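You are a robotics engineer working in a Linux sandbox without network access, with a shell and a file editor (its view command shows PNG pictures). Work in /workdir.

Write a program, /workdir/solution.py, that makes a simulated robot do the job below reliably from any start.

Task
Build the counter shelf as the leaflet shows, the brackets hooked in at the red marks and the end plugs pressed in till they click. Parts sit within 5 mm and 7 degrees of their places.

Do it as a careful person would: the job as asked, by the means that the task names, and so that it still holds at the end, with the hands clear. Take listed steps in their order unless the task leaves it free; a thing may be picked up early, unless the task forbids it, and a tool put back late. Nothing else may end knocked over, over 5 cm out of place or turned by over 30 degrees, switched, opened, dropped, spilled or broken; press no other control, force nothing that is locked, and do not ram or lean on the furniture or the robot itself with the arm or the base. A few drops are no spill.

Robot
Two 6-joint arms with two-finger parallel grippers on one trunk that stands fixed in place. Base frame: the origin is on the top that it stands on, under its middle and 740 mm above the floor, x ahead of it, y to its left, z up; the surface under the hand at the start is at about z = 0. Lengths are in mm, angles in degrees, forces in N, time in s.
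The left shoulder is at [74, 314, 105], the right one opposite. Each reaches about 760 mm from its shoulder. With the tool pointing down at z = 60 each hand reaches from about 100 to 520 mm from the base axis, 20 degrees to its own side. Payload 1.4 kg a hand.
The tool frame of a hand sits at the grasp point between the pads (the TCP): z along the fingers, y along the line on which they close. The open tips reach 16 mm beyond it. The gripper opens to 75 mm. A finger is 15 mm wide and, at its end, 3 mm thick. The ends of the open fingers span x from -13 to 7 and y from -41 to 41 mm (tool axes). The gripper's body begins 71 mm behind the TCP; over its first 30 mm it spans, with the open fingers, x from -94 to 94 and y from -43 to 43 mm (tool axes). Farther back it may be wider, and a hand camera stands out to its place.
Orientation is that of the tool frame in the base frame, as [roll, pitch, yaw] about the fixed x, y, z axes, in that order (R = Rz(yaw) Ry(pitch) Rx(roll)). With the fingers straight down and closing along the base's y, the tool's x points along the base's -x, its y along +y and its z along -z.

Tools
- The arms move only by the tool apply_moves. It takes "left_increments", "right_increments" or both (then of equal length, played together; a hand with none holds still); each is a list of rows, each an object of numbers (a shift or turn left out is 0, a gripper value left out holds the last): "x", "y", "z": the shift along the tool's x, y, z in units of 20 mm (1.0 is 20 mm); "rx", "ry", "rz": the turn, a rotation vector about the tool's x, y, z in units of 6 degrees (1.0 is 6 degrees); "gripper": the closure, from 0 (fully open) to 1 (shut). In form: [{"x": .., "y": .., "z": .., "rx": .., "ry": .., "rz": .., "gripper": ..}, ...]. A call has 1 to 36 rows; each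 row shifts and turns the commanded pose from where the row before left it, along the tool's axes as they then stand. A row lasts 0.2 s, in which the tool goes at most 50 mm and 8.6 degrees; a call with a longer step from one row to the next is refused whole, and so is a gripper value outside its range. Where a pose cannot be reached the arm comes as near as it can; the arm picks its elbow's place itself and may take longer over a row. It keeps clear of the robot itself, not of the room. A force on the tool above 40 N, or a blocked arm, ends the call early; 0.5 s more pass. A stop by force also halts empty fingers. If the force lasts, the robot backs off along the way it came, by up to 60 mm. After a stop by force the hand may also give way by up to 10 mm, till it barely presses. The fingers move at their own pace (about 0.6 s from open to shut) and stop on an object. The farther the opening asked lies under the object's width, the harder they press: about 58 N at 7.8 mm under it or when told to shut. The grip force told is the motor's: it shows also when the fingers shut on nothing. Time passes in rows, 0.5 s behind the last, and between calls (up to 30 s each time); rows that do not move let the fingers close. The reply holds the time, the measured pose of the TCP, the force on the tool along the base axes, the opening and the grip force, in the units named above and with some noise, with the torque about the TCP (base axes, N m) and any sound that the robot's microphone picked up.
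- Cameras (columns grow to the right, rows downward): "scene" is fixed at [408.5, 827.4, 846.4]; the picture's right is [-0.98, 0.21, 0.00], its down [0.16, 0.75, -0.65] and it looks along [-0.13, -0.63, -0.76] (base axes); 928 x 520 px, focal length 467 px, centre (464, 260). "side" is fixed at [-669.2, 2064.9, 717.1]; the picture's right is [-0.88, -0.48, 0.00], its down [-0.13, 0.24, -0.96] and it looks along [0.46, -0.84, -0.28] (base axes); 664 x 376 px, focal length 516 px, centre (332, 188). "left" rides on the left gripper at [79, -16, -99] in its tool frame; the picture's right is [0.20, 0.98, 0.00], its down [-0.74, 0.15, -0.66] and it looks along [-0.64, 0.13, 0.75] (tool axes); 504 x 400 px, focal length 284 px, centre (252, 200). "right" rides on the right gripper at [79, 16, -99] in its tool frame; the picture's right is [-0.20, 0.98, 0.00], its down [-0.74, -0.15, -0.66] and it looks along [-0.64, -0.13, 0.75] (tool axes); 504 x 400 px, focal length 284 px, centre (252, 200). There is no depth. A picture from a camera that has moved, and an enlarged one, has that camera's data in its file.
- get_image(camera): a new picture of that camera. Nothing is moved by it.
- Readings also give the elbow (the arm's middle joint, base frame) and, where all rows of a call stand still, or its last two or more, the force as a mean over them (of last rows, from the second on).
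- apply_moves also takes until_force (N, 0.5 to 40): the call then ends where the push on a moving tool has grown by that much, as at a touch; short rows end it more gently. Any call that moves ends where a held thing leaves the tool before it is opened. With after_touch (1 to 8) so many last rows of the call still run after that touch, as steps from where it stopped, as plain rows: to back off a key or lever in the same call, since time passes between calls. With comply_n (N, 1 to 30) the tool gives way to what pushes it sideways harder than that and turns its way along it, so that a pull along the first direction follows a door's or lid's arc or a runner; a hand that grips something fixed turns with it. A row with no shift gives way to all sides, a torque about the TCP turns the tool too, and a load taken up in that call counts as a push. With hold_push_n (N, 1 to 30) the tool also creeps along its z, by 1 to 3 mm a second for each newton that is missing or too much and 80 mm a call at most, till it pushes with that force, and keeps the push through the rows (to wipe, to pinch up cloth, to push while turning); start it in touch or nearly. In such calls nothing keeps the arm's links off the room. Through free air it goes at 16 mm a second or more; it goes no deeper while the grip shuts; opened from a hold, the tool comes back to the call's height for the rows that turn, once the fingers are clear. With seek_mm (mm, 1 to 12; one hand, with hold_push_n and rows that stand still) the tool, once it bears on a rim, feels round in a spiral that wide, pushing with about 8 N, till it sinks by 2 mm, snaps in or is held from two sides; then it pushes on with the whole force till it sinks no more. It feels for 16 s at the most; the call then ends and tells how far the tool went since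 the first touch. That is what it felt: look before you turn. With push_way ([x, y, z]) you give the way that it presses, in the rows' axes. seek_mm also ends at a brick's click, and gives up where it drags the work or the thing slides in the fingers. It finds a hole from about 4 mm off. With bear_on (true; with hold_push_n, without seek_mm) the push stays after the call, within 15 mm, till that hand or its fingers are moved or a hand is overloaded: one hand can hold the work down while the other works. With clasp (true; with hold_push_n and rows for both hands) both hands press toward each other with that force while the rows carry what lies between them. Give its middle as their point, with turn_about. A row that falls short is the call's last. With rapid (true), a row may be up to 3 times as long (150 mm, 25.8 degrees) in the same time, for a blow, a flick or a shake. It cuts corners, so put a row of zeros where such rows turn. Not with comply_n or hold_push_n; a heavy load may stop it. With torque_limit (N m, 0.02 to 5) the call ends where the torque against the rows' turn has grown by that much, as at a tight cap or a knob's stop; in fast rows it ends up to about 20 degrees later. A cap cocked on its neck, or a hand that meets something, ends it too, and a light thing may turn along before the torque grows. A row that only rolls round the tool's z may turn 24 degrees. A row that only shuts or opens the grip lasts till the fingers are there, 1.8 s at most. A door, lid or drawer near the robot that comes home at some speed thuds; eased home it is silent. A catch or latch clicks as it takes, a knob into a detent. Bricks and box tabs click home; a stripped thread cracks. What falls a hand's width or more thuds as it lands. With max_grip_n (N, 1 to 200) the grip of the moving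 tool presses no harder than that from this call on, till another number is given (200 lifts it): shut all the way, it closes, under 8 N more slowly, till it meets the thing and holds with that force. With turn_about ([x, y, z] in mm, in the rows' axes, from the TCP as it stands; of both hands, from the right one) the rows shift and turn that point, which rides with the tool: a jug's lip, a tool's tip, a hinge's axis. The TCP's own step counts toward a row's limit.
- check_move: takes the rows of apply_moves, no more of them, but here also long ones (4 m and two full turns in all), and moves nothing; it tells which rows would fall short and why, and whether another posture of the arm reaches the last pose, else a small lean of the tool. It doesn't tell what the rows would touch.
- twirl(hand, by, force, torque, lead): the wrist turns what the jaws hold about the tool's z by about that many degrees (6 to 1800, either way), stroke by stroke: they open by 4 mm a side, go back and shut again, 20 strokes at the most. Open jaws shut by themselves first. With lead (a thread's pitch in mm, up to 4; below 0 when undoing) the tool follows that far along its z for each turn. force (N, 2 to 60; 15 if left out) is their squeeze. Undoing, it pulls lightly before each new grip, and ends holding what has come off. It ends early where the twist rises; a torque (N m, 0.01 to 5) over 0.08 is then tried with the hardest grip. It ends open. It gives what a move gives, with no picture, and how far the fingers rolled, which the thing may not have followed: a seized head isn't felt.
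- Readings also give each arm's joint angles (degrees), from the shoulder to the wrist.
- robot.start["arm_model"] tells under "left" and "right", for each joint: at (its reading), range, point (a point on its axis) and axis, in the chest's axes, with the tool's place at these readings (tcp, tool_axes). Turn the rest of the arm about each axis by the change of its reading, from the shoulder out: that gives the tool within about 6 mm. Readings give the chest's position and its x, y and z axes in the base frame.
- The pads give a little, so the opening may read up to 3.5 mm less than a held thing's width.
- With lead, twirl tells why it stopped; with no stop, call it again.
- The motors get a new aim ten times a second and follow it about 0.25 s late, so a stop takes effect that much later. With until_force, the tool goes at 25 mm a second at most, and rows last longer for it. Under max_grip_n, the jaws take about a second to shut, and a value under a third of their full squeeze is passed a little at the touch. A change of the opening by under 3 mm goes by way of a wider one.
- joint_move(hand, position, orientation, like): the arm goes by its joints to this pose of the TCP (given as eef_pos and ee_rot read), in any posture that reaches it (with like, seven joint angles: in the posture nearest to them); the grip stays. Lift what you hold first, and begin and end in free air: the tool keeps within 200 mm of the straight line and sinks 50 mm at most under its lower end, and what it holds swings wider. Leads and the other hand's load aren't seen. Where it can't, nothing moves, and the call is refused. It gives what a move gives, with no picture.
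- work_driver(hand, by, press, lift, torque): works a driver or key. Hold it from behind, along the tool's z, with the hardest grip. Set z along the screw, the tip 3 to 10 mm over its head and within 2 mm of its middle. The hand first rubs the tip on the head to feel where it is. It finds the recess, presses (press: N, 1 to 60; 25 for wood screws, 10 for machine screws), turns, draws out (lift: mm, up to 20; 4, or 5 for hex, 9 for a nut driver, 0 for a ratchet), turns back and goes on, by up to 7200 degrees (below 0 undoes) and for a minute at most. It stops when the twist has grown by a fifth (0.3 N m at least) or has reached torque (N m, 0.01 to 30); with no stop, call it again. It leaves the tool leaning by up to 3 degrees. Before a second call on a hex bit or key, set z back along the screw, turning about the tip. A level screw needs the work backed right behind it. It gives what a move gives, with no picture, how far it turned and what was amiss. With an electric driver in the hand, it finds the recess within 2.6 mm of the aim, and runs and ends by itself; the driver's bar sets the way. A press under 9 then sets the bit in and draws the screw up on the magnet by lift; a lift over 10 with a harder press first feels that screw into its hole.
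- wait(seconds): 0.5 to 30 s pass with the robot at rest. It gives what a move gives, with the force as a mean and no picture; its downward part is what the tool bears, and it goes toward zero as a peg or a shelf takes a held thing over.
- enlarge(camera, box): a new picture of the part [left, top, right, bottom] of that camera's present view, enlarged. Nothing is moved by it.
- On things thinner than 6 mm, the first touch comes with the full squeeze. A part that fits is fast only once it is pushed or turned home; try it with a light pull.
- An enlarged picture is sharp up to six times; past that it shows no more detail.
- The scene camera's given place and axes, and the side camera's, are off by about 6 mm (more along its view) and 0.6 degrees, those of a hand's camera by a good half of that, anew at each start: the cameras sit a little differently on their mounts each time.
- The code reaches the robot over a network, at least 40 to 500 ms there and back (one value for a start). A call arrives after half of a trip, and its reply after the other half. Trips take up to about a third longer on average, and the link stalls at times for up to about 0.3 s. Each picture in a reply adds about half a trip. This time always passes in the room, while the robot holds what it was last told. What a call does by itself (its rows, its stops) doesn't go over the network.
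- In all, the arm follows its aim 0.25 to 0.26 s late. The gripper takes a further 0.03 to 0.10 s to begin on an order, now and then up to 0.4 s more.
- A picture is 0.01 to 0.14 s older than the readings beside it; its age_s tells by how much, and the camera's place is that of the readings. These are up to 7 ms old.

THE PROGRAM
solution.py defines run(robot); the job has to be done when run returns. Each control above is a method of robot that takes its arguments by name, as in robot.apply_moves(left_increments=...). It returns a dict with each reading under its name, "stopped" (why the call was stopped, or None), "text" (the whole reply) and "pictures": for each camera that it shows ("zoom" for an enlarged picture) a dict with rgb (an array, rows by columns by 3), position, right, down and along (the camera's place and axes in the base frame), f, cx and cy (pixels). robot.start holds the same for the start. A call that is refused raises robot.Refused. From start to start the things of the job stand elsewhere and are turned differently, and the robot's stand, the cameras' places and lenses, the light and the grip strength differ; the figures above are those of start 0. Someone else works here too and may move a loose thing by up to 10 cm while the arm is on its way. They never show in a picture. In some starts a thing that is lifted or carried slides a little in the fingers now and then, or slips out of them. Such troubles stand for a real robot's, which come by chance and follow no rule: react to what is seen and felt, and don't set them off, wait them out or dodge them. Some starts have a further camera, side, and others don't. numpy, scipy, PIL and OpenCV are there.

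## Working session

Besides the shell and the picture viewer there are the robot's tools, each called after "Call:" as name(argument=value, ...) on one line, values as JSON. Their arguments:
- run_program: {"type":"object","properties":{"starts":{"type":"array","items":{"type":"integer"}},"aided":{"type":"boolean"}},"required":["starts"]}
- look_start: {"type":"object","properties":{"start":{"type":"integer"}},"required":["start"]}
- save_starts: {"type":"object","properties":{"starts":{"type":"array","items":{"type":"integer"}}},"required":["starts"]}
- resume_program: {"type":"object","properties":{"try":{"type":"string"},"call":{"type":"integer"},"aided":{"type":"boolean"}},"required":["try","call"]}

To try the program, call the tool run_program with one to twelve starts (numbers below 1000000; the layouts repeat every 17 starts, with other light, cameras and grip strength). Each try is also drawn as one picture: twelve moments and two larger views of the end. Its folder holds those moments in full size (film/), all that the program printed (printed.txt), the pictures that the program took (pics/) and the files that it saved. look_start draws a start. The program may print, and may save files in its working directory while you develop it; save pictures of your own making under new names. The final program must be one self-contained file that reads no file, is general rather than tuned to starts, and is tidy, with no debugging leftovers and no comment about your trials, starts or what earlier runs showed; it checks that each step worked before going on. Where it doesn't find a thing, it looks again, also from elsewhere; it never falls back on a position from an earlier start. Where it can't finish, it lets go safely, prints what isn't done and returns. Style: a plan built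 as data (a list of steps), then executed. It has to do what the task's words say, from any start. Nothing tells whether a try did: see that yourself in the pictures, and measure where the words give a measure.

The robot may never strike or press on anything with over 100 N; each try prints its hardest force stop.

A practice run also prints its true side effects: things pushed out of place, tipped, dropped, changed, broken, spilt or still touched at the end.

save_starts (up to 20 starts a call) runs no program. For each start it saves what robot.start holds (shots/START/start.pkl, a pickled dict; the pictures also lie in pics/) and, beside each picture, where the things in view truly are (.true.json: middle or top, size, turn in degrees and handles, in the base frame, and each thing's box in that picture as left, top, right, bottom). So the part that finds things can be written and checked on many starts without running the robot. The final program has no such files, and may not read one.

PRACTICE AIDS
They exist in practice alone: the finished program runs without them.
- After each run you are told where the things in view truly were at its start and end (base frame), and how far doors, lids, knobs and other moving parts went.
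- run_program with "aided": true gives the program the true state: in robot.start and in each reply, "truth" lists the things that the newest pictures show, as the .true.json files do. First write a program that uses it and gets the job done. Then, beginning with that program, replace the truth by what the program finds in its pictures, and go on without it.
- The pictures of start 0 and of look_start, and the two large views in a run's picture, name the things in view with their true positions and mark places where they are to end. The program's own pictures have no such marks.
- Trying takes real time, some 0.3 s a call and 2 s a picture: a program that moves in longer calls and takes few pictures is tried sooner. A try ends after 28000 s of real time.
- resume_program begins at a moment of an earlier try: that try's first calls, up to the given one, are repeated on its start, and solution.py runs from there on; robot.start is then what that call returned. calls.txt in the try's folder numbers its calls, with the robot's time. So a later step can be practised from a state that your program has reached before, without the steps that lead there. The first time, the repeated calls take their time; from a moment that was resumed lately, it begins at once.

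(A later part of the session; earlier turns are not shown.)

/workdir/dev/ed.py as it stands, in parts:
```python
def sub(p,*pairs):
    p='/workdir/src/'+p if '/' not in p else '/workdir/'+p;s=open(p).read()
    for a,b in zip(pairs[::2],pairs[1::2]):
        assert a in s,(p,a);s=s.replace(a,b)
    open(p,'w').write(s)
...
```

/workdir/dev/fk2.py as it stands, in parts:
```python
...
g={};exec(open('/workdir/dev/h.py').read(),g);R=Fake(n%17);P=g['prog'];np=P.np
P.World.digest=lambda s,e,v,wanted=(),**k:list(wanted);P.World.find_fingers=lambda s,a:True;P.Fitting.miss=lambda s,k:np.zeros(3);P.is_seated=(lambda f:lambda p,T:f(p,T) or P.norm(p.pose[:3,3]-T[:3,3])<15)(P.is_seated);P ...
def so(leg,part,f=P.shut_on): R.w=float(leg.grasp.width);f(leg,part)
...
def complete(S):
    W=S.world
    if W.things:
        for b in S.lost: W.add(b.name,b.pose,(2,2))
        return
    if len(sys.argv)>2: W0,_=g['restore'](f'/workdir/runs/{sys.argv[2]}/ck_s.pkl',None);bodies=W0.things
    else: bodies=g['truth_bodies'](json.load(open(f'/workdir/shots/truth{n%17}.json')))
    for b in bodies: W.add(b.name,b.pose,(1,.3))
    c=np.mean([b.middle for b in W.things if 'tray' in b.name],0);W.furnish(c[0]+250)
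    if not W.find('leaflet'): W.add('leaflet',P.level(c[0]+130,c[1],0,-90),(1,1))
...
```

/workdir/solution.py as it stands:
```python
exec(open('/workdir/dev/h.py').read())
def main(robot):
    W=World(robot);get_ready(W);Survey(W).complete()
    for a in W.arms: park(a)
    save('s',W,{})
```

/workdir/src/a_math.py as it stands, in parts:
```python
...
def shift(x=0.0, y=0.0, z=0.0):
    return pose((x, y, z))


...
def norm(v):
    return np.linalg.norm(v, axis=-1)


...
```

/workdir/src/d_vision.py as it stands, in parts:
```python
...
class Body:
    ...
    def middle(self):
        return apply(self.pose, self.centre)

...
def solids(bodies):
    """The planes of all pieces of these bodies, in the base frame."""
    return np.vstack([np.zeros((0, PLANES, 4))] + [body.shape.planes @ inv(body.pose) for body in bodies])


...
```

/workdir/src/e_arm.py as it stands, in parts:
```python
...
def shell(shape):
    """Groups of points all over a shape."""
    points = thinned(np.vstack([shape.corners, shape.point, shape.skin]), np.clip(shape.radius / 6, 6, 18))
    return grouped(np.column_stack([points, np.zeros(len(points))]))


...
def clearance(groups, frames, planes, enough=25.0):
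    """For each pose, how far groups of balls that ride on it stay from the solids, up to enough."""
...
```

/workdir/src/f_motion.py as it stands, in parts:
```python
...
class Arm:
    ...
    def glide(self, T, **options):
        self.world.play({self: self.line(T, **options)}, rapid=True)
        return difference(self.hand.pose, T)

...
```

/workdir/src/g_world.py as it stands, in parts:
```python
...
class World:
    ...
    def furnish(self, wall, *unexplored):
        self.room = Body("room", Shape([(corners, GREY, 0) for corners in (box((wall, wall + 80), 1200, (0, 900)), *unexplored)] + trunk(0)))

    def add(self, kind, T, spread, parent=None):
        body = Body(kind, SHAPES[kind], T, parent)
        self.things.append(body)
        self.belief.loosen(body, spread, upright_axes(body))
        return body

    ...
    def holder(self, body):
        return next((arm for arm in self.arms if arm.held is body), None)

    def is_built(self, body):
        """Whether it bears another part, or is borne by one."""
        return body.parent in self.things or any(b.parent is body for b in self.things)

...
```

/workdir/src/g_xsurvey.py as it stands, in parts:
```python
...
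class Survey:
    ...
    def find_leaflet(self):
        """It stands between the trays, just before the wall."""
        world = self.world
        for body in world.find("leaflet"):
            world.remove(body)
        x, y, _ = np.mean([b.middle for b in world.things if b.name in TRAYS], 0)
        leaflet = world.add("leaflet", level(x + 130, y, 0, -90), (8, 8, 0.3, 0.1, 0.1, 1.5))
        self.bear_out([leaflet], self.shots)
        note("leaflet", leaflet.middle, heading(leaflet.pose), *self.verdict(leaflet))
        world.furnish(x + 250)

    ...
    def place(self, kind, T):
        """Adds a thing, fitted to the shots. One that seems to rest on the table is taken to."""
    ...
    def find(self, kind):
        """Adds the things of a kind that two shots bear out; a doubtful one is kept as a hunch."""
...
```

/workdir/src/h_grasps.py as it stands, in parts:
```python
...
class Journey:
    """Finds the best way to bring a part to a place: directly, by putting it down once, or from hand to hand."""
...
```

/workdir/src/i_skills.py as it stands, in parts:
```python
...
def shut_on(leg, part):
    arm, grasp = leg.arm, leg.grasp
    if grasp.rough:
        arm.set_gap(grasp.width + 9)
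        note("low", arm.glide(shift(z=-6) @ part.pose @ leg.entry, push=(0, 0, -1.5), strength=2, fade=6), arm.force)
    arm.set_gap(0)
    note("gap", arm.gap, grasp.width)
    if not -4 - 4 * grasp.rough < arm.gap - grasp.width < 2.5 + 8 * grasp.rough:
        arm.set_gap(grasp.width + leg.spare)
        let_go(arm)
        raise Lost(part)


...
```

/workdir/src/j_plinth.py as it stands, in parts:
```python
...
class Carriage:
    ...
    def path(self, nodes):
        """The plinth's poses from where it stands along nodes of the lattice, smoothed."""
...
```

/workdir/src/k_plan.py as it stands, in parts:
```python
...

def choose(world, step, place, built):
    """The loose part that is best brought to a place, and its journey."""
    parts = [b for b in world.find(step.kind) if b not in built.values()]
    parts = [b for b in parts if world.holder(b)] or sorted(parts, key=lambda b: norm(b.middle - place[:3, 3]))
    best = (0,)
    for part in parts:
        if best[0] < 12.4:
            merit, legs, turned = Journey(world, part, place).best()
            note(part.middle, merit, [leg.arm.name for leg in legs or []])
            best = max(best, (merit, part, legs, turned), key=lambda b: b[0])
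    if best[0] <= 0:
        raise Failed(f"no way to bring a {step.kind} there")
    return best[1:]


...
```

```bash
cd /workdir && cat dev/ed.py && python3 - <<'E'
import sys;sys.path.insert(0,'dev')
from ed import *
sub('src/g_world.py','''    def add(self, kind, T, spread, parent=None):''','''    def set_wall(self):
        """The wall stands just behind the trays and the leaflet."""
        behind = {"left tray": 255, "right tray": 255, "leaflet": 125}
        self.furnish(np.median([b.middle[0] + behind[b.name] for b in self.things if b.name in behind]))

    def add(self, kind, T, spread, parent=None):''')
sub('src/g_xsurvey.py','''        world.furnish(x + 250)''','''        world.set_wall()''')
sub('src/k_plan.py','''def choose(world, step, place, built):
    """The loose part that is best brought to a place, and its journey."""
    parts = [b for b in world.find(step.kind) if b not in built.values()]
    parts = [b for b in parts if world.holder(b)] or sorted(parts, key=lambda b: norm(b.middle - place[:3, 3]))
    best = (0,)
    for part in parts:
        if best[0] < 12.4:
            merit, legs, turned = Journey(world, part, place).best()
''','''def in_the_way(world, part):
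    """Whether a long part lies so close to another loose one that it had better go first."""
    others = [b for b in world.things if b.name in ("bracket", "board", "rail") and b.name != part.name and not world.is_built(b)]
    return part.name in ("board", "rail") and bool(others) and clearance(shell(part.shape), part.pose, solids(others), 30.0)[0] < 26


def choose(world, step, place, built):
    """The loose part that is best brought to a place, and its journey."""
    world.set_wall()
    parts = [b for b in world.find(step.kind) if b not in built.values()]
    parts = [b for b in parts if world.holder(b)] or parts
    best = (0,)
    for part in sorted(parts, key=lambda b: norm(b.middle - place[:3, 3]) - 1000 * in_the_way(world, b)):
        if best[0] < 12.4:
            merit, legs, turned = Journey(world, part, place).best()
            merit += 1.5 * (merit > 0 and in_the_way(world, part))
''')
sub('src/i_skills.py','''arm.glide(shift(z=-6) @ part.pose @ leg.entry, push=(0, 0, -1.5)''','''arm.glide(part.pose @ leg.entry @ shift(z=6), push=(0, 0, -1.5)''')
E
sed -i "s/c=np.mean(\[b.middle for b in W.things if 'tray' in b.name\],0);W.furnish(c\[0\]+250)/c=np.mean([b.middle for b in W.things if 'tray' in b.name],0);W.furnish(c[0]+255)/" dev/fk2.py
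export OMP_NUM_THREADS=1; (time python3 dev/fk2.py 8) 2>&1 | tail -4 & (time python3 dev/fk2.py 6) 2>&1 | tail -4; wait; for n in 8 6; do grep -v "  pic\|  mv" /tmp/start$n/log.txt | grep "=====\|FAILED\|why\|Error\|END\|leg\|File" | cut -c1-170; done
```

```text
def sub(p,*pairs):
    p='/workdir/src/'+p if '/' not in p else '/workdir/'+p;s=open(p).read()
    for a,b in zip(pairs[::2],pairs[1::2]):
        assert a in s,(p,a);s=s.replace(a,b)
    open(p,'w').write(s)
def between(p,a,b,new):
    p='/workdir/src/'+p if '/' not in p else '/workdir/'+p;s=open(p).read();i=s.index(a);j=s.index(b,i) if b else len(s)
    open(p,'w').write(s[:i]+new+s[j:])

real	1m16.599s
user	1m13.106s
sys	0m2.300s

real	2m17.393s
user	2m8.089s
sys	0m7.090s
   15 c12 ===== plinth 0
   89 c58 ===== left upright 0
   89 c58 leg left [0.0 -5.9 101.0] [0.0 1.0 -0.2] [0.0 -0.2 -1.0] 26.20 0.81 18.00 0.00
  548 c427 FAILED the left upright doesn't go in
  548 c427    why Failed [''] ['fit_part', 'run']
  552 c430 ===== left upright 1
  552 c430 leg left [0.0 -11.3 94.8] [0.0 1.0 -0.2] [0.0 -0.2 -1.0] 29.20 1.00 18.00 0.00
 1009 c794 FAILED the left upright doesn't go in
 1009 c794    why Failed [''] ['fit_part', 'run']
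 1009 c795 ===== left upright 2
 1009 c795 leg left [0.0 -16.8 89.8] [0.0 1.0 -0.2] [0.0 -0.2 -1.0] 31.70 1.00 18.00 0.00
 1470 c1170 FAILED the left upright doesn't go in
 1470 c1170    why Failed [''] ['fit_part', 'run']
 1507 c1187 ===== left upright 3
 1507 c1187 leg left [0.0 -5.9 199.0] [0.0 1.0 0.2] [0.0 0.2 -1.0] 26.20 0.65 18.00 0.00
 2031 c1590 FAILED the left upright doesn't go in
 2031 c1590    why Failed [''] ['fit_part', 'run']
 2031 c1591 ===== left upright 4
 2031 c1591 leg left [0.0 -11.3 191.0] [0.0 1.0 0.2] [0.0 0.2 -1.0] 29.20 1.00 18.00 0.00
 2031 c1591 leg right [6.0 0.0 115.0] [-1.0 0.0 -0.0] [0.0 0.0 -1.0] 20.00 0.89 18.00 0.00
 2522 c1956 FAILED the left upright doesn't go in
 2522 c1956    why Failed [''] ['fit_part', 'run']
 2527 c1959 ===== left upright 5
 2527 c1959 leg right [3.6 0.0 114.4] [-1.0 0.0 -0.0] [0.0 0.0 -1.0] 23.00 1.00 18.00 0.00
 2999 c2303 FAILED the left upright doesn't go in
 2999 c2303    why Failed [''] ['fit_part', 'run']
 3032 c2320 ===== left upright 6
 3032 c2320 leg right [0.0 -6.0 140.0] [0.0 1.0 0.0] [0.0 0.0 -1.0] 26.20 0.97 18.00 0.00
 3138 c2398 ===== right upright 0
 3138 c2398 leg right [5.6 0.0 152.1] [-0.9 0.0 -0.3] [0.3 0.0 -0.9] 20.00 0.89 18.00 0.00
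 3240 c2469 ===== lower left bracket 0
 3240 c2469 leg left [0.0 -59.9 -8.4] [0.0 0.6 -0.8] [0.0 -0.8 -0.6] 13.60 0.97 18.00 0.00
 3334 c2547 ===== lower right bracket 0
 3334 c2547 leg right [0.0 -69.9 -8.4] [0.0 0.6 -0.8] [0.0 -0.8 -0.6] 13.60 0.96 18.00 0.00
 3418 c2620 ===== lower board 0
 3418 c2620 leg left [150.2 -18.0 4.6] [-0.9 0.5 0.0] [0.5 0.9 0.0] 9.20 0.32 18.00 0.00
 3439 c2633 leg right [-22.9 -29.6 4.6] [-0.3 0.9 0.0] [-0.9 -0.3 0.0] 9.20 0.84 18.00 0.00
 3561 c2728 ===== lower rail 0
 3561 c2728 leg right [17.0 0.0 20.2] [0.5 0.0 -0.9] [-0.9 0.0 -0.5] 12 0.75 18.00 0.00
 3638 c2789 ===== upper left bracket 0
 3638 c2789 leg left [0.0 -90.6 -9.1] [0.0 0.8 -0.6] [0.0 -0.6 -0.8] 13.60 0.92 18.00 30.00
 3746 c2872 ===== upper right bracket 0
 3746 c2872 leg left [0.0 -0.4 -10.9] [0.0 -0.9 -0.3] [0.0 0.3 -0.9] 13.60 0.92 18.00 0.00
 3764 c2884 leg right [0.0 -71.2 -10.0] [0.0 0.9 -0.5] [0.0 -0.5 -0.9] 13.60 0.96 18.00 0.00
 3871 c2965 ===== upper board 0
 3871 c2965 leg right [-74.0 -29.9 4.6] [-0.2 1.0 0.0] [-1.0 -0.2 0.0] 9.20 0.67 18.00 0.00
 3948 c3025 ===== upper rail 0
 3948 c3025 leg left [-2.1 12.6 10.0] [0.3 -0.9 0.0] [-0.9 -0.3 0.0] 20 0.53 18.00 0.00
 3967 c3038 leg right [-65.9 0.0 16.0] [1.0 0.0 -0.2] [-0.2 0.0 -1.0] 12 0.91 18.00 0.00
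 4058 c3112 ===== left plug 0
 4058 c3112 leg left [0.0 4.2 19.2] [0.0 -0.7 -0.7] [0.0 0.7 -0.7] 25.80 0.51 18.00 0.00
 4147 c3187 ===== right plug 0
 4147 c3187 leg right [-3.5 0.0 18.0] [-0.1 0.0 -1.0] [-1.0 0.0 0.1] 19.80 0.72 18.00 0.00
 4167 c3200 leg right [0.0 -1.6 18.9] [0.0 0.8 -0.6] [0.0 -0.6 -0.8] 25.80 0.47 18.00 0.00
 4259 c3276 FAILED out of the right arm's reach
 4259 c3276    why Failed [''] ['fit_part', '<genexpr>', '<lambda>', 'press', 'glide', 'line']
 4270 c3284 END cpu 74.17 MB 321
   21 c14 ===== plinth 0
  245 c143 ===== plinth 1
  330 c189 ===== left upright 0
  330 c189 leg left [0.0 -5.9 101.0] [0.0 1.0 -0.2] [0.0 -0.2 -1.0] 26.20 0.81 18.00 0.00
  809 c584 FAILED the left upright doesn't go in
  809 c584    why Failed [''] ['fit_part', 'run']
  809 c585 ===== left upright 1
  809 c585 leg left [0.0 -13.2 92.5] [0.0 1.0 -0.2] [0.0 -0.2 -1.0] 29.20 1.00 18.00 0.00
 1262 c970 FAILED the left upright doesn't go in
 1262 c970    why Failed [''] ['fit_part', 'run']
 1266 c973 ===== left upright 2
 1266 c973 leg left [0.0 -20.8 85.3] [0.0 1.0 -0.2] [0.0 -0.2 -1.0] 31.70 1.00 18.00 0.00
 1728 c1367 FAILED the left upright doesn't go in
 1728 c1367    why Failed [''] ['fit_part', 'run']
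 1753 c1381 ===== left upright 3
 1753 c1381 leg right [0.0 -6.0 120.0] [0.0 1.0 0.0] [0.0 0.0 -1.0] 26.20 0.91 18.00 0.00
 1856 c1452 ===== right upright 0
 1856 c1452 leg left [0.0 -5.9 219.0] [0.0 1.0 0.2] [0.0 0.2 -1.0] 26.20 0.54 18.00 0.00
 2361 c1823 FAILED the right upright doesn't go in
 2361 c1823    why Failed [''] ['fit_part', 'run']
 2361 c1824 ===== right upright 1
 2361 c1824 leg left [0.0 -11.0 217.0] [0.0 1.0 0.2] [0.0 0.2 -1.0] 29.20 1.00 18.00 0.00
 2840 c2181 FAILED the right upright doesn't go in
 2840 c2181    why Failed [''] ['fit_part', 'run']
 2840 c2182 ===== right upright 2
 2840 c2182 leg left [0.0 -15.7 216.1] [0.0 1.0 0.1] [0.0 0.1 -1.0] 31.70 1.00 18.00 0.00
 3298 c2535 FAILED the right upright doesn't go in
 3298 c2535    why Failed [''] ['fit_part', 'run']
 3334 c2554 ===== right upright 3
 3334 c2554 leg left [0.0 -5.9 219.0] [0.0 1.0 0.2] [0.0 0.2 -1.0] 26.20 0.54 18.00 0.00
 3844 c2925 FAILED the right upright doesn't go in
 3844 c2925    why Failed [''] ['fit_part', 'run']
 3844 c2926 ===== right upright 4
 3844 c2926 leg left [0.0 -10.9 217.4] [0.0 1.0 0.2] [0.0 0.2 -1.0] 29.20 1.00 18.00 0.00
 4329 c3283 FAILED the right upright doesn't go in
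 4329 c3283    why Failed [''] ['fit_part', 'run']
 4329 c3284 ===== right upright 5
 4329 c3284 leg left [0.0 -15.6 216.4] [0.0 1.0 0.1] [0.0 0.1 -1.0] 31.70 1.00 18.00 0.00
 4796 c3639 FAILED the right upright doesn't go in
 4796 c3639    why Failed [''] ['fit_part', 'run']
 4826 c3654 ===== right upright 6
 4826 c3654 leg left [0.0 -5.9 219.0] [0.0 1.0 0.2] [0.0 0.2 -1.0] 26.20 0.54 18.00 0.00
 5337 c4025 FAILED the right upright doesn't go in
 5337 c4025    why Failed [''] ['fit_part', 'run']
 5337 c4026 ===== right upright 7
 5337 c4026 leg left [0.0 -10.5 217.9] [0.0 1.0 0.2] [0.0 0.2 -1.0] 29.20 1.00 18.00 0.00
 5804 c4380 FAILED the right upright doesn't go in
 5804 c4380    why Failed [''] ['fit_part', 'run']
 5809 c4383 ===== right upright 8
 5809 c4383 leg left [0.0 -15.1 216.9] [0.0 1.0 0.1] [0.0 0.1 -1.0] 31.70 1.00 18.00 0.00
 6280 c4739 FAILED the right upright doesn't go in
 6280 c4739    why Failed [''] ['fit_part', 'run']
 6307 c4753 ===== right upright 9
 6307 c4753 leg left [0.0 -5.9 219.0] [0.0 1.0 0.2] [0.0 0.2 -1.0] 26.20 0.54 18.00 0.00
 6817 c5125 FAILED the right upright doesn't go in
 6817 c5125    why Failed [''] ['fit_part', 'run']
 6847 c5141 END cpu 133.95 MB 316
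```

```bash
cd /workdir && cat src/f_motion.py
```

```text
class Failed(Exception):
    """A step didn't work."""


class Lost(Failed):
    """A thing isn't where it was."""


class Arm:
    """One arm: where it is, where it may go, and the calls that move it."""

    def __init__(self, world, name, side):
        self.world, self.name, self.side = world, name, side
        self.shoulder = shift(60, 300 * side, 105.1)
        self.base = Body("base", None, self.shoulder @ shift(1.3, -1.3, -1.2) @ turn(y=-0.96))
        self.links = [Body("link", Shape([rod_piece(*r[1:]) for r in rods(side) if r[0] == k]), parent=self.base) for k in range(5)]
        self.linkage = Linkage(self.base, self.links)
        self.hand = Body(name + " hand", PALM, parent=self.linkage)
        self.fingers = [Body("finger", FINGERS[s], parent=self.hand) for s in (-1, 1)]
        self.wrist = Body("link", Shape([rod_piece(*r[1:]) for r in rods(side) if r[0] == 6]), parent=self.hand)
        self.balls = {}
        for link, a, b, radius in rods(side)[1:]:
            centres = np.linspace(a, b, 2 + int(norm(np.subtract(a, b)) / (0.8 * radius)))
            self.balls.setdefault(link, []).extend([*c, radius] for c in centres)
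        self.balls = {link: grouped(np.array(balls, float)) for link, balls in self.balls.items()}
        self.held, self.rough, self.shut = None, False, False
        self.motors, self.command, self.bias, self.carrying = None, None, np.zeros(6), np.zeros(3)
        self.rest = np.array([30 * side, -35, 90, 60, 0, 0.0])
        self.tremor = np.array([side, 1, -1, 1, side, side])
        start, belief = world.robot.start, world.belief
        self.read(start)
        picture = start["pictures"][name]
        self.camera = Body(name, None, inv(self.shoulder @ self.reading) @ camera_pose(picture), self.hand)
        self.lens = Lens(picture, self.camera)
        belief.loosen(self.base, (3.5, 2, 2, 0.25, 0.3, 0.25))
        belief.loosen(self.linkage, (0.3, 0.3, 0.3, 0.5, 1.3, 1.6))
        belief.loosen(self.hand, (0.7, 0.25))
        belief.loosen(self.camera, (3.8, 0.35))
        shared = np.zeros(len(belief.cov))
        shared[belief.own(self.base)][[0, 2]], shared[belief.own(self.linkage)][3] = (13, -2.5), 3.5
        belief.cov += np.outer(shared, shared)

    def read(self, reply):
        self.reading = inv(self.shoulder) @ shift(*reply[self.name + "_eef_pos"]) @ turn(*reply[self.name + "_ee_rot"])
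        told, exact = reply[self.name + "_joint angles"], joints(self.reading)
        told = np.array([-self.side * told[0], told[1], told[3], told[4], self.side * (told[5] - 90), -self.side * told[6]])
        self.motors = exact if abs(exact - told).max() < 0.3 else told
        self.gap, self.force = reply[self.name + "_finger_gap"], np.array(reply[self.name + "_ft_force"])
        if self.command is None:
            self.command = self.reading
        lag = np.nan_to_num((self.motors - joints(self.command)) / friction(self.motors)).clip(-1, 1)
        self.linkage.angles = self.motors + FLEX * gravity(link_frames(self.motors)[0]) + BACKLASH * lag
        self.linkage.displace(self.linkage.errors, 0)
        for finger, s in zip(self.fingers, (-1, 1)):
            finger.local = shift(y=s * self.gap / 2)

    def stirred(self, before):
        """After a move from a posture: what was known of the hand's own small error fades."""
        keep = np.exp(-self.sweep(self.motors, before) / 250) * 0.93
        self.hand.local = blend(np.eye(4), self.hand.local, keep)
        self.world.belief.loosen(self.hand, np.sqrt(1 - keep ** 2) * np.array([0.7, 0.25]), keep=keep)
        if self.held:
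            self.world.belief.loosen(self.held, (0.4, 0.05, 0.4, 0.1, 0.5, 0.1), self.hand.pose)

    @property
    def q(self):
        return self.linkage.angles + self.linkage.errors

    @property
    def bodies(self):
        return [self.hand, self.wrist, *self.fingers, *self.links]

    @property
    def other(self):
        return self.world.arms[self.world.arms[0] is self]

    def hand_at(self, T, gap):
        """The hand's bodies as they would stand at a pose."""
        places = [T, T] + [T @ shift(y=s * min(gap, 75) / 2) for s in (-1, 1)]
        return [Body(b.name, b.shape, place) for b, place in zip(self.bodies, places)]

    def ghost(self, q, gap=None):
        """The arm's bodies as they would stand in a posture."""
        frames = self.base.pose @ link_frames(q)[0]
        return self.hand_at(frames[6], self.gap if gap is None else gap) + [Body(b.name, b.shape, T) for b, T in zip(self.links, frames)]

    def posture(self, T):
        return joints(inv(self.base.pose) @ T)

    def leeway(self, q):
        return leeway(q - self.linkage.errors)

    def hand_balls(self, gap):
        fingers = [moved(shift(y=s * min(gap, 75) / 2), shell(FINGERS[s]))[0] for s in (-1, 1)]
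        return np.vstack([self.balls[6], shell(PALM), *fingers])

    def room(self, q, blockers, gap=None, load=None, enough=25.0, hand=True):
        """How far the arm, with a load (groups of balls in the tool frame), stays from the solids and from itself."""
        frames = self.base.pose @ link_frames(q)
        hand = self.hand_balls(self.gap if gap is None else gap) if hand else self.balls[6]
        hand = hand if load is None else np.vstack([hand, load])
        rooms = [clearance(hand, frames[:, 6], blockers, enough)]
        rooms += [clearance(self.balls[k], frames[:, k], blockers, enough) for k in range(1, 5)]
        rooms += [clearance(balls, np.linalg.solve(frames[:, k], frames[:, 6]), self.links[k].shape.planes) + enough - 17
                  for k, balls in enumerate((hand, hand, load)) if balls is not None]
        return np.min(rooms, 0)

    def apart(self, q, ghost, gap, enough=40.0):
        """How far the arm stays from the other arm's ghost; links count as bulkier than they are, as the robot wants."""
        frames = self.base.pose @ link_frames(q)
        balls = self.hand_balls(gap)
        rooms = [clearance(balls, frames[:, 6], solids(ghost[:4]), enough), clearance(balls, frames[:, 6], solids(ghost[4:]), enough + 22) - 22]
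        return np.min(rooms + [clearance(self.balls[k], frames[:, k], solids(ghost), enough + 22) - 22 for k in range(1, 5)], 0)

    def empty(self):
        """Whether the fingers have shut on nothing."""
        return self.gap < 5

    def load(self):
        return moved(self.held.local, shell(self.held.shape))[0] if self.held else None

    def sweep(self, a, b):
        """About how far (mm) the fastest point of the arm goes between postures."""
        return norm((b - a) * (8, 8, 6, 4.5, 3.5, 3.5 if self.held else 2))

    def height(self, q, load):
        """The lowest point of the hand and its load."""
        balls = np.vstack([self.hand_balls(self.gap)] + ([] if load is None else [load])).reshape(-1, 4)
        T = self.base.pose @ tool_pose(q)
        return (T[:, 2, :3] @ balls[:, :3].T - balls[:, 3]).min(1) + T[:, 2, 3]

    def route(self, goal, margin=22, high=100):
        """Postures from the present one to the goal, joined by free straight stretches that keep high."""
        blockers, load, start = self.world.blockers(self), self.load(), self.q
        ends, lows = self.room([start, goal], blockers, load=load), self.height([start, goal], load)

        def free(a, b):
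            q = np.linspace(a, b, 2 + int(self.sweep(a, b) / 12))[1:]
            gone = np.column_stack([self.sweep(q, start), self.sweep(q, goal)])
            bad = self.room(q, blockers, load=load) < np.minimum(margin, (ends + 0.1 * gone).min(1) - 1.5)
            bad |= self.height(q, load) < np.minimum(high, (lows + 0.15 * gone).min(1) - 12)
            bad |= np.isnan(joints(tool_pose(q - self.linkage.errors))[:, 1])
            return q[:np.append(bad, True).argmax()], len(q)

        def joined(a, b):
            q, count = free(a, b)
            return len(q) == count

        if joined(start, goal):
            return [start, goal]
        trees = [[[start]], [[goal]]]
        for attempt in range(700):
            target = start + RANDOM.random() * (goal - start) + (0, -15, -10, 0, 0, 0)
            target = target + RANDOM.standard_normal(6) * (15 + attempt / 14)
            if attempt % 3 == 2:
                tree = trees[1 - attempt % 2]
                target = tree[RANDOM.integers(len(tree))][-1] + RANDOM.standard_normal(6) * (5, 5, 6, 9, 9, 12)
            target = np.clip(target, LOW + 4 + self.linkage.errors, HIGH - 4 + self.linkage.errors)
            found = []
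            for tree in (trees if attempt % 2 else trees[::-1]):
                branch = tree[self.sweep(np.array([b[-1] for b in tree]), target).argmin()]
                q, count = free(branch[-1], target)
                if not len(q):
                    break
                tree += [branch + [p] for p in q[::-1][::10]][::-1]
                found.append(len(q) == count)
                target = q[-1]
            if found[1:] == [True]:
                break
        else:
            raise Failed(f"no free way for the {self.name} arm")
        path = trees[0][-1] + trees[1][-1][-2::-1]
        for _ in range(14):
            i, j = sorted(RANDOM.integers(len(path) - 1, size=2))
            a, b = (path[k] + RANDOM.random() * (path[k + 1] - path[k]) for k in (i, j))
            if i < j and joined(a, b):
                path = path[:i + 1] + [a, b] + path[j + 1:]
        return path

    def led(self, aims):
        """The aims, with each joint led by as much as it will trail."""
        lead, result = np.nan_to_num(joints(self.command) - self.motors), []
        limits = np.linspace(friction(aims[0]), friction(aims[-1]), len(aims))
        for q, step, limit in zip(aims, np.diff(aims, axis=0, prepend=aims[:1]), limits):
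            lead = (lead + 2 * step).clip(-limit, limit)
            result.append(q + lead)
        return np.array(result)

    def paced(self, path, mm=35.0, degrees=7.0):
        """The aims for a path, easing in and out."""
        path = [self.aim(q) for q in path]
        q = self.led(np.vstack([np.linspace(a, b, 2 + int(self.sweep(a, b) / 6)) for a, b in zip(path, path[1:])]))
        T = tool_pose(q)
        turned = norm(rotvec(T[1:, :3, :3] @ T[:-1, :3, :3].transpose(0, 2, 1)))
        steps = np.max([norm(np.diff(T[:, :3, 3], axis=0)) / mm, turned / degrees, abs(np.diff(q, axis=0)).max(1) / 11], 0)
        done = np.r_[0, np.cumsum(steps + 1e-9)]
        pace = np.ones(int(np.ceil(done[-1] + 2.2)))
        pace[[1, -2]], pace[[0, -1]] = 0.65, 0.25
        return np.column_stack([np.interp(np.cumsum(pace) / pace.sum() * done[-1], done, column) for column in q.T])

    def aim(self, q, push=0):
        """The motor angles to command for a posture, bearing the load and pushing at its middle, else at the TCP."""
        frames = link_frames(q)[0]
        point = apply(frames[6] @ self.held.local, self.held.centre) if self.held else frames[6, :3, 3]
        bearing = torques(frames, point, (0, 0, PARTS[self.held.name].weight if self.held else 0))
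        pushing = torques(frames, point, np.broadcast_to(push, 3))
        return q - self.linkage.errors - (FLEX + DROOP) * gravity(frames) + GIVE * bearing + (GIVE + FLEX) * pushing

    def rows(self, aims):
        """The rows that command these motor angles, one after the other."""
        rows = []
        for T in tool_pose(np.clip(aims, LOW - 0.8, HIGH + 0.8)):
            step, self.command = inv(self.command) @ T, T
            rows.append(dict(zip(("x", "y", "z", "rx", "ry", "rz"), np.r_[step[:3, 3] / 20, rotvec(step) / 6].tolist())))
        return rows

    def stand_off(self, T):
        """A pose near T, and in a straight line from it, that leaves room for a coarse move."""
        lengths, ways = np.array([5, 10, 16, 24, 32, 44, 58, 74]), unit(grid(*[(0, -1, 1)] * 3))
        ways = np.vstack([ways, -T[:3, 2]])
        q = self.posture(np.array([[shift(*way * length) @ T for way in ways] for length in lengths]))
        within = self.leeway(q) > 1.5
        room = np.full(within.shape, -99.0)
        room[within] = self.room(q[within], self.world.blockers(self), load=self.load())
        score = np.where(np.minimum.accumulate(room) > room[0, 0] - 0.5, np.minimum(room, 21), -99) - 0.06 * lengths[:, None]
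        length, way = np.unravel_index(score.argmax(), score.shape)
        return self.base.pose @ tool_pose(q[length, way]) if score.max() > -50 else T

    def go(self, goal):
        """Moves to a posture by a free way. It may end some millimetres off."""
        if self.room(self.q, self.world.blockers(self), load=self.load())[0] < 14:
            self.glide(self.stand_off(self.hand.pose), pace=4, strength=1.6, fade=4)
        self.world.play({self: self.paced(self.route(goal))})
        self.bias *= 0.4

    def line(self, T, push=0, pace=3.0, strength=2.6, fade=10):
        """The aims for a straight move that ends with a push. A fading tremor keeps the joints from sticking."""
        start = self.hand.pose
        way = difference(start, T)
        count = int(max(norm(way[:3]), 3 * norm(way[3:])) / pace) + 1
        q = self.posture(np.array([blend(start, T, (k + 1) / count) for k in range(count)]) @ inv(self.hand.local))
        if self.leeway(q).min() < -1:
            raise Failed(f"out of the {self.name} arm's reach")
        aims, limit = np.array([self.aim(p, self.carrying) for p in q]), friction(q[-1])
        lead = 0.6 * np.clip(q - self.q, -limit, limit)
        pushing = np.linspace(aims[-1], self.aim(q[-1], self.carrying + push), 5 if np.any(push) else 1)
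        aims = np.vstack([aims + lead, pushing[1:], pushing[[-1] * (fade + 1)]])
        size = np.r_[np.full(len(aims) - fade - 1, min(2.0, strength)), np.linspace(strength, 0.9, fade), 0]
        return aims + self.bias + (size * (-1) ** np.arange(len(aims))[::-1])[:, None] * self.tremor * limit

    def glide(self, T, **options):
        self.world.play({self: self.line(T, **options)}, rapid=True)
        return difference(self.hand.pose, T)

    def hover(self, T, **options):
        """Glides to a pose in free air, and aims the better from now on for how far off it ends."""
        miss = self.glide(T, **options)
        self.learn(T)
        return miss

    def learn(self, T, share=0.45):
        off = np.nan_to_num(self.posture(T @ inv(self.hand.local)) - self.q)
        self.bias = np.clip(0.9 * self.bias + share * off, -2.5, 2.5)

    def set_gap(self, gap):
        if gap == 0 or self.shut or abs(self.gap - gap) > 2:
            self.shut = gap == 0
            if self.sweep(joints(self.command), self.motors) > 12:
                self.world.play({self: self.motors[None]}, rapid=True)
            self.world.call("apply_moves", **{self.name + "_increments": [{"gripper": 1 - min(gap, 75) / 75}]})
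            self.realign_if_short()

    def realign_if_short(self):
        if self.name + " hand out of reach" in self.world.text:
            self.realign()

    def realign(self):
        """Makes the robot's commanded pose and the one kept here the same again."""
        self.command = tool_pose(self.aim(self.q))
        T = self.shoulder @ self.command
        angles = Rotation.from_matrix(T[:3, :3]).as_euler("xyz", degrees=True)
        self.world.call("joint_move", hand=self.name, position=T[:3, 3].tolist(), orientation=angles.tolist())
```

```bash
cd /workdir && grep -v "  pic\|  mv" /tmp/start8/log.txt | sed -n '/left upright 0/,/left upright 1/p' | head -32 | cut -c1-170; cat dev/fake.py
```

```text
   89 c58 ===== left upright 0
   89 c58 [381.0 330.0 28.0] 12.70 ['left']
   89 c58 leg left [0.0 -5.9 101.0] [0.0 1.0 -0.2] [0.0 -0.2 -1.0] 26.20 0.81 18.00 0.00
   94 c62 pre [-2.0 0.5 21.6 0.7 1.9 -1.8]
   99 c65 pre [-2.4 -1.3 -0.1 -0.2 0.1 -0.0]
  104 c67 at [1.2 0.8 0.0 0.1 -0.1 0.0]
  105 c68 gap 26.20 26.20
  109 c70 lift [1.6 0.4 -4.1 0.0 0.2 0.0]
  109 c71 slid [0.0 0.0 0.0 0.0 0.0 0.0]
  114 c74 slid [0.0 0.0 0.0 0.0 0.0 0.0]
  115 c76 first [0.0 0.0 0.0] doubt [12.0 13.3 16.0]
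  120 c78 watcher True
  127 c86 miss [9.1 6.5 17.4] doubt [11.9 13.3 16.0]
  133 c91 miss [5.2 3.6 9.5] doubt [11.8 13.3 15.8]
  137 c93 miss [3.3 2.2 5.9] doubt [11.7 13.4 15.7]
  143 c98 miss [2.5 1.6 4.4] doubt [11.7 13.4 15.7]
  147 c100 miss [2.1 1.4 3.7] doubt [11.7 13.4 15.7]
  154 c105 stage 1 [0.0 0.0 0.0] [0.3 0.1 -0.8]
  163 c111 stage 2 [0.0 0.0 0.0] [0.3 0.1 -0.8]
  168 c114 back [4.7 -2.9 10.4 -2.0 -1.9 0.3]
  169 c118 final [0.0 0.0 0.0] [8.5 -6.4 12.2 -2.0 -2.2 0.4] True
  172 c120 watcher True
  174 c124 final [0.0 0.0 0.0] [8.5 -6.4 12.2 -2.0 -2.2 0.4] True
  176 c127 pre [-25.6 -3.4 8.8 -2.8 -1.2 0.7]
  181 c130 pre [-2.9 -0.6 -3.8 0.5 0.8 -0.2]
  186 c132 at [1.5 0.4 1.5 -0.1 -0.3 0.1]
  189 c134 at [0.9 0.4 0.6 -0.0 -0.1 0.1]
  190 c135 gap 26.70 26.70
  202 c144 first [0.0 0.0 0.0] doubt [11.9 10.0 15.5]
  204 c146 watcher True
  211 c154 miss [6.4 7.6 15.9] doubt [11.9 10.0 15.5]
  217 c159 miss [4.0 4.1 8.8] doubt [11.8 10.1 15.3]
import numpy as np,pickle,os,sys
sys.path.insert(0,'/workdir/dev');import kin
from scipy.spatial.transform import Rotation as Ro
class Fake:
    class Refused(Exception): pass
    def __init__(s,n):
        s.start=pickle.load(open(f'/workdir/shots/{n}/start.pkl','rb'));s.T={h:kin.reading(s.start,h) for h in kin.SIDE};s.t=0;s.gap={h:75. for h in kin.SIDE}
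    def reply(s,**k):
        r=dict(s.start,stopped=None,text='',clock=s.t)
        for h,T in s.T.items():
            r[h+'_eef_pos']=T[:3,3].tolist();r[h+'_ee_rot']=Ro.from_matrix(T[:3,:3]).as_euler('xyz',degrees=True).tolist();r[h+'_joint angles']=kin.qlike(h,kin.ik(h,T));r[h+'_finger_gap']=s.gap[h]
        r.update(k);return r
    def apply_moves(s,**k):
        n=0
        for h in s.T:
            for row in k.get(h+'_increments',[]):
                p=np.array([row.get(c,0) for c in 'xyz'])*20;v=np.array([row.get('r'+c,0) for c in 'xyz'])*6;m=3 if k.get('rapid') else 1
                assert np.linalg.norm(p)<50*m and np.linalg.norm(v)<8.6*m,(p,v)
                s.T[h]=s.T[h]@kin.pose(kin.rot(v),p)
                if 'gripper' in row: s.gap[h]=75*(1-row['gripper']) if row['gripper']<1 else s.w
            n=max(n,len(k.get(h+'_increments',[])))
        assert 0<n<=36
        s.t+=.2*n+.7;return s.reply()
    def check_move(s,**k): return dict(text='',stopped=None)
    def joint_move(s,**k): return s.reply()
    def get_image(s,camera): s.t+=.5;return s.reply()
    def enlarge(s,camera,box): s.t+=.5;return dict(pictures={'zoom':s.start['pictures'][camera]},stopped=None,text='')
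if __name__=='__main__':
    n=int(sys.argv[1]);os.makedirs(f'/tmp/start{n}',exist_ok=True);os.chdir(f'/tmp/start{n}')
    g={};exec(open('/workdir/solution.py').read(),g);R=Fake(n);P=g['prog']
    P.World.digest=lambda s,e,v,wanted=(),**k:list(wanted);P.World.find_fingers=lambda s,a:True;P.Fitting.miss=lambda s,k:np.zeros(3);P.Fitting.press=(lambda f:lambda s:f(s) or True)(P.Fitting.press)
    def so(arm,part,grasp,f=P.shut_on): R.w=float(grasp.width);f(arm,part,grasp)
    P.shut_on=so;P.View.__init__=lambda s,p,c:(P.Lens.__init__(s,p,c),setattr(s,'rgb',np.zeros((2,2,3))))[0]
    if os.path.exists('log.txt'): open('log.txt','w')
    g['run'](R);print('time',R.t)
```

```bash
cd /workdir && sed -i 's/P.norm(p.pose\[:3,3\]-T\[:3,3\])<15/P.norm(p.pose[:3,3]-T[:3,3])<25/' dev/fk2.py && echo "exec(open('/workdir/dev/h.py').read())" > solution.py
```

```text
(no output)
```

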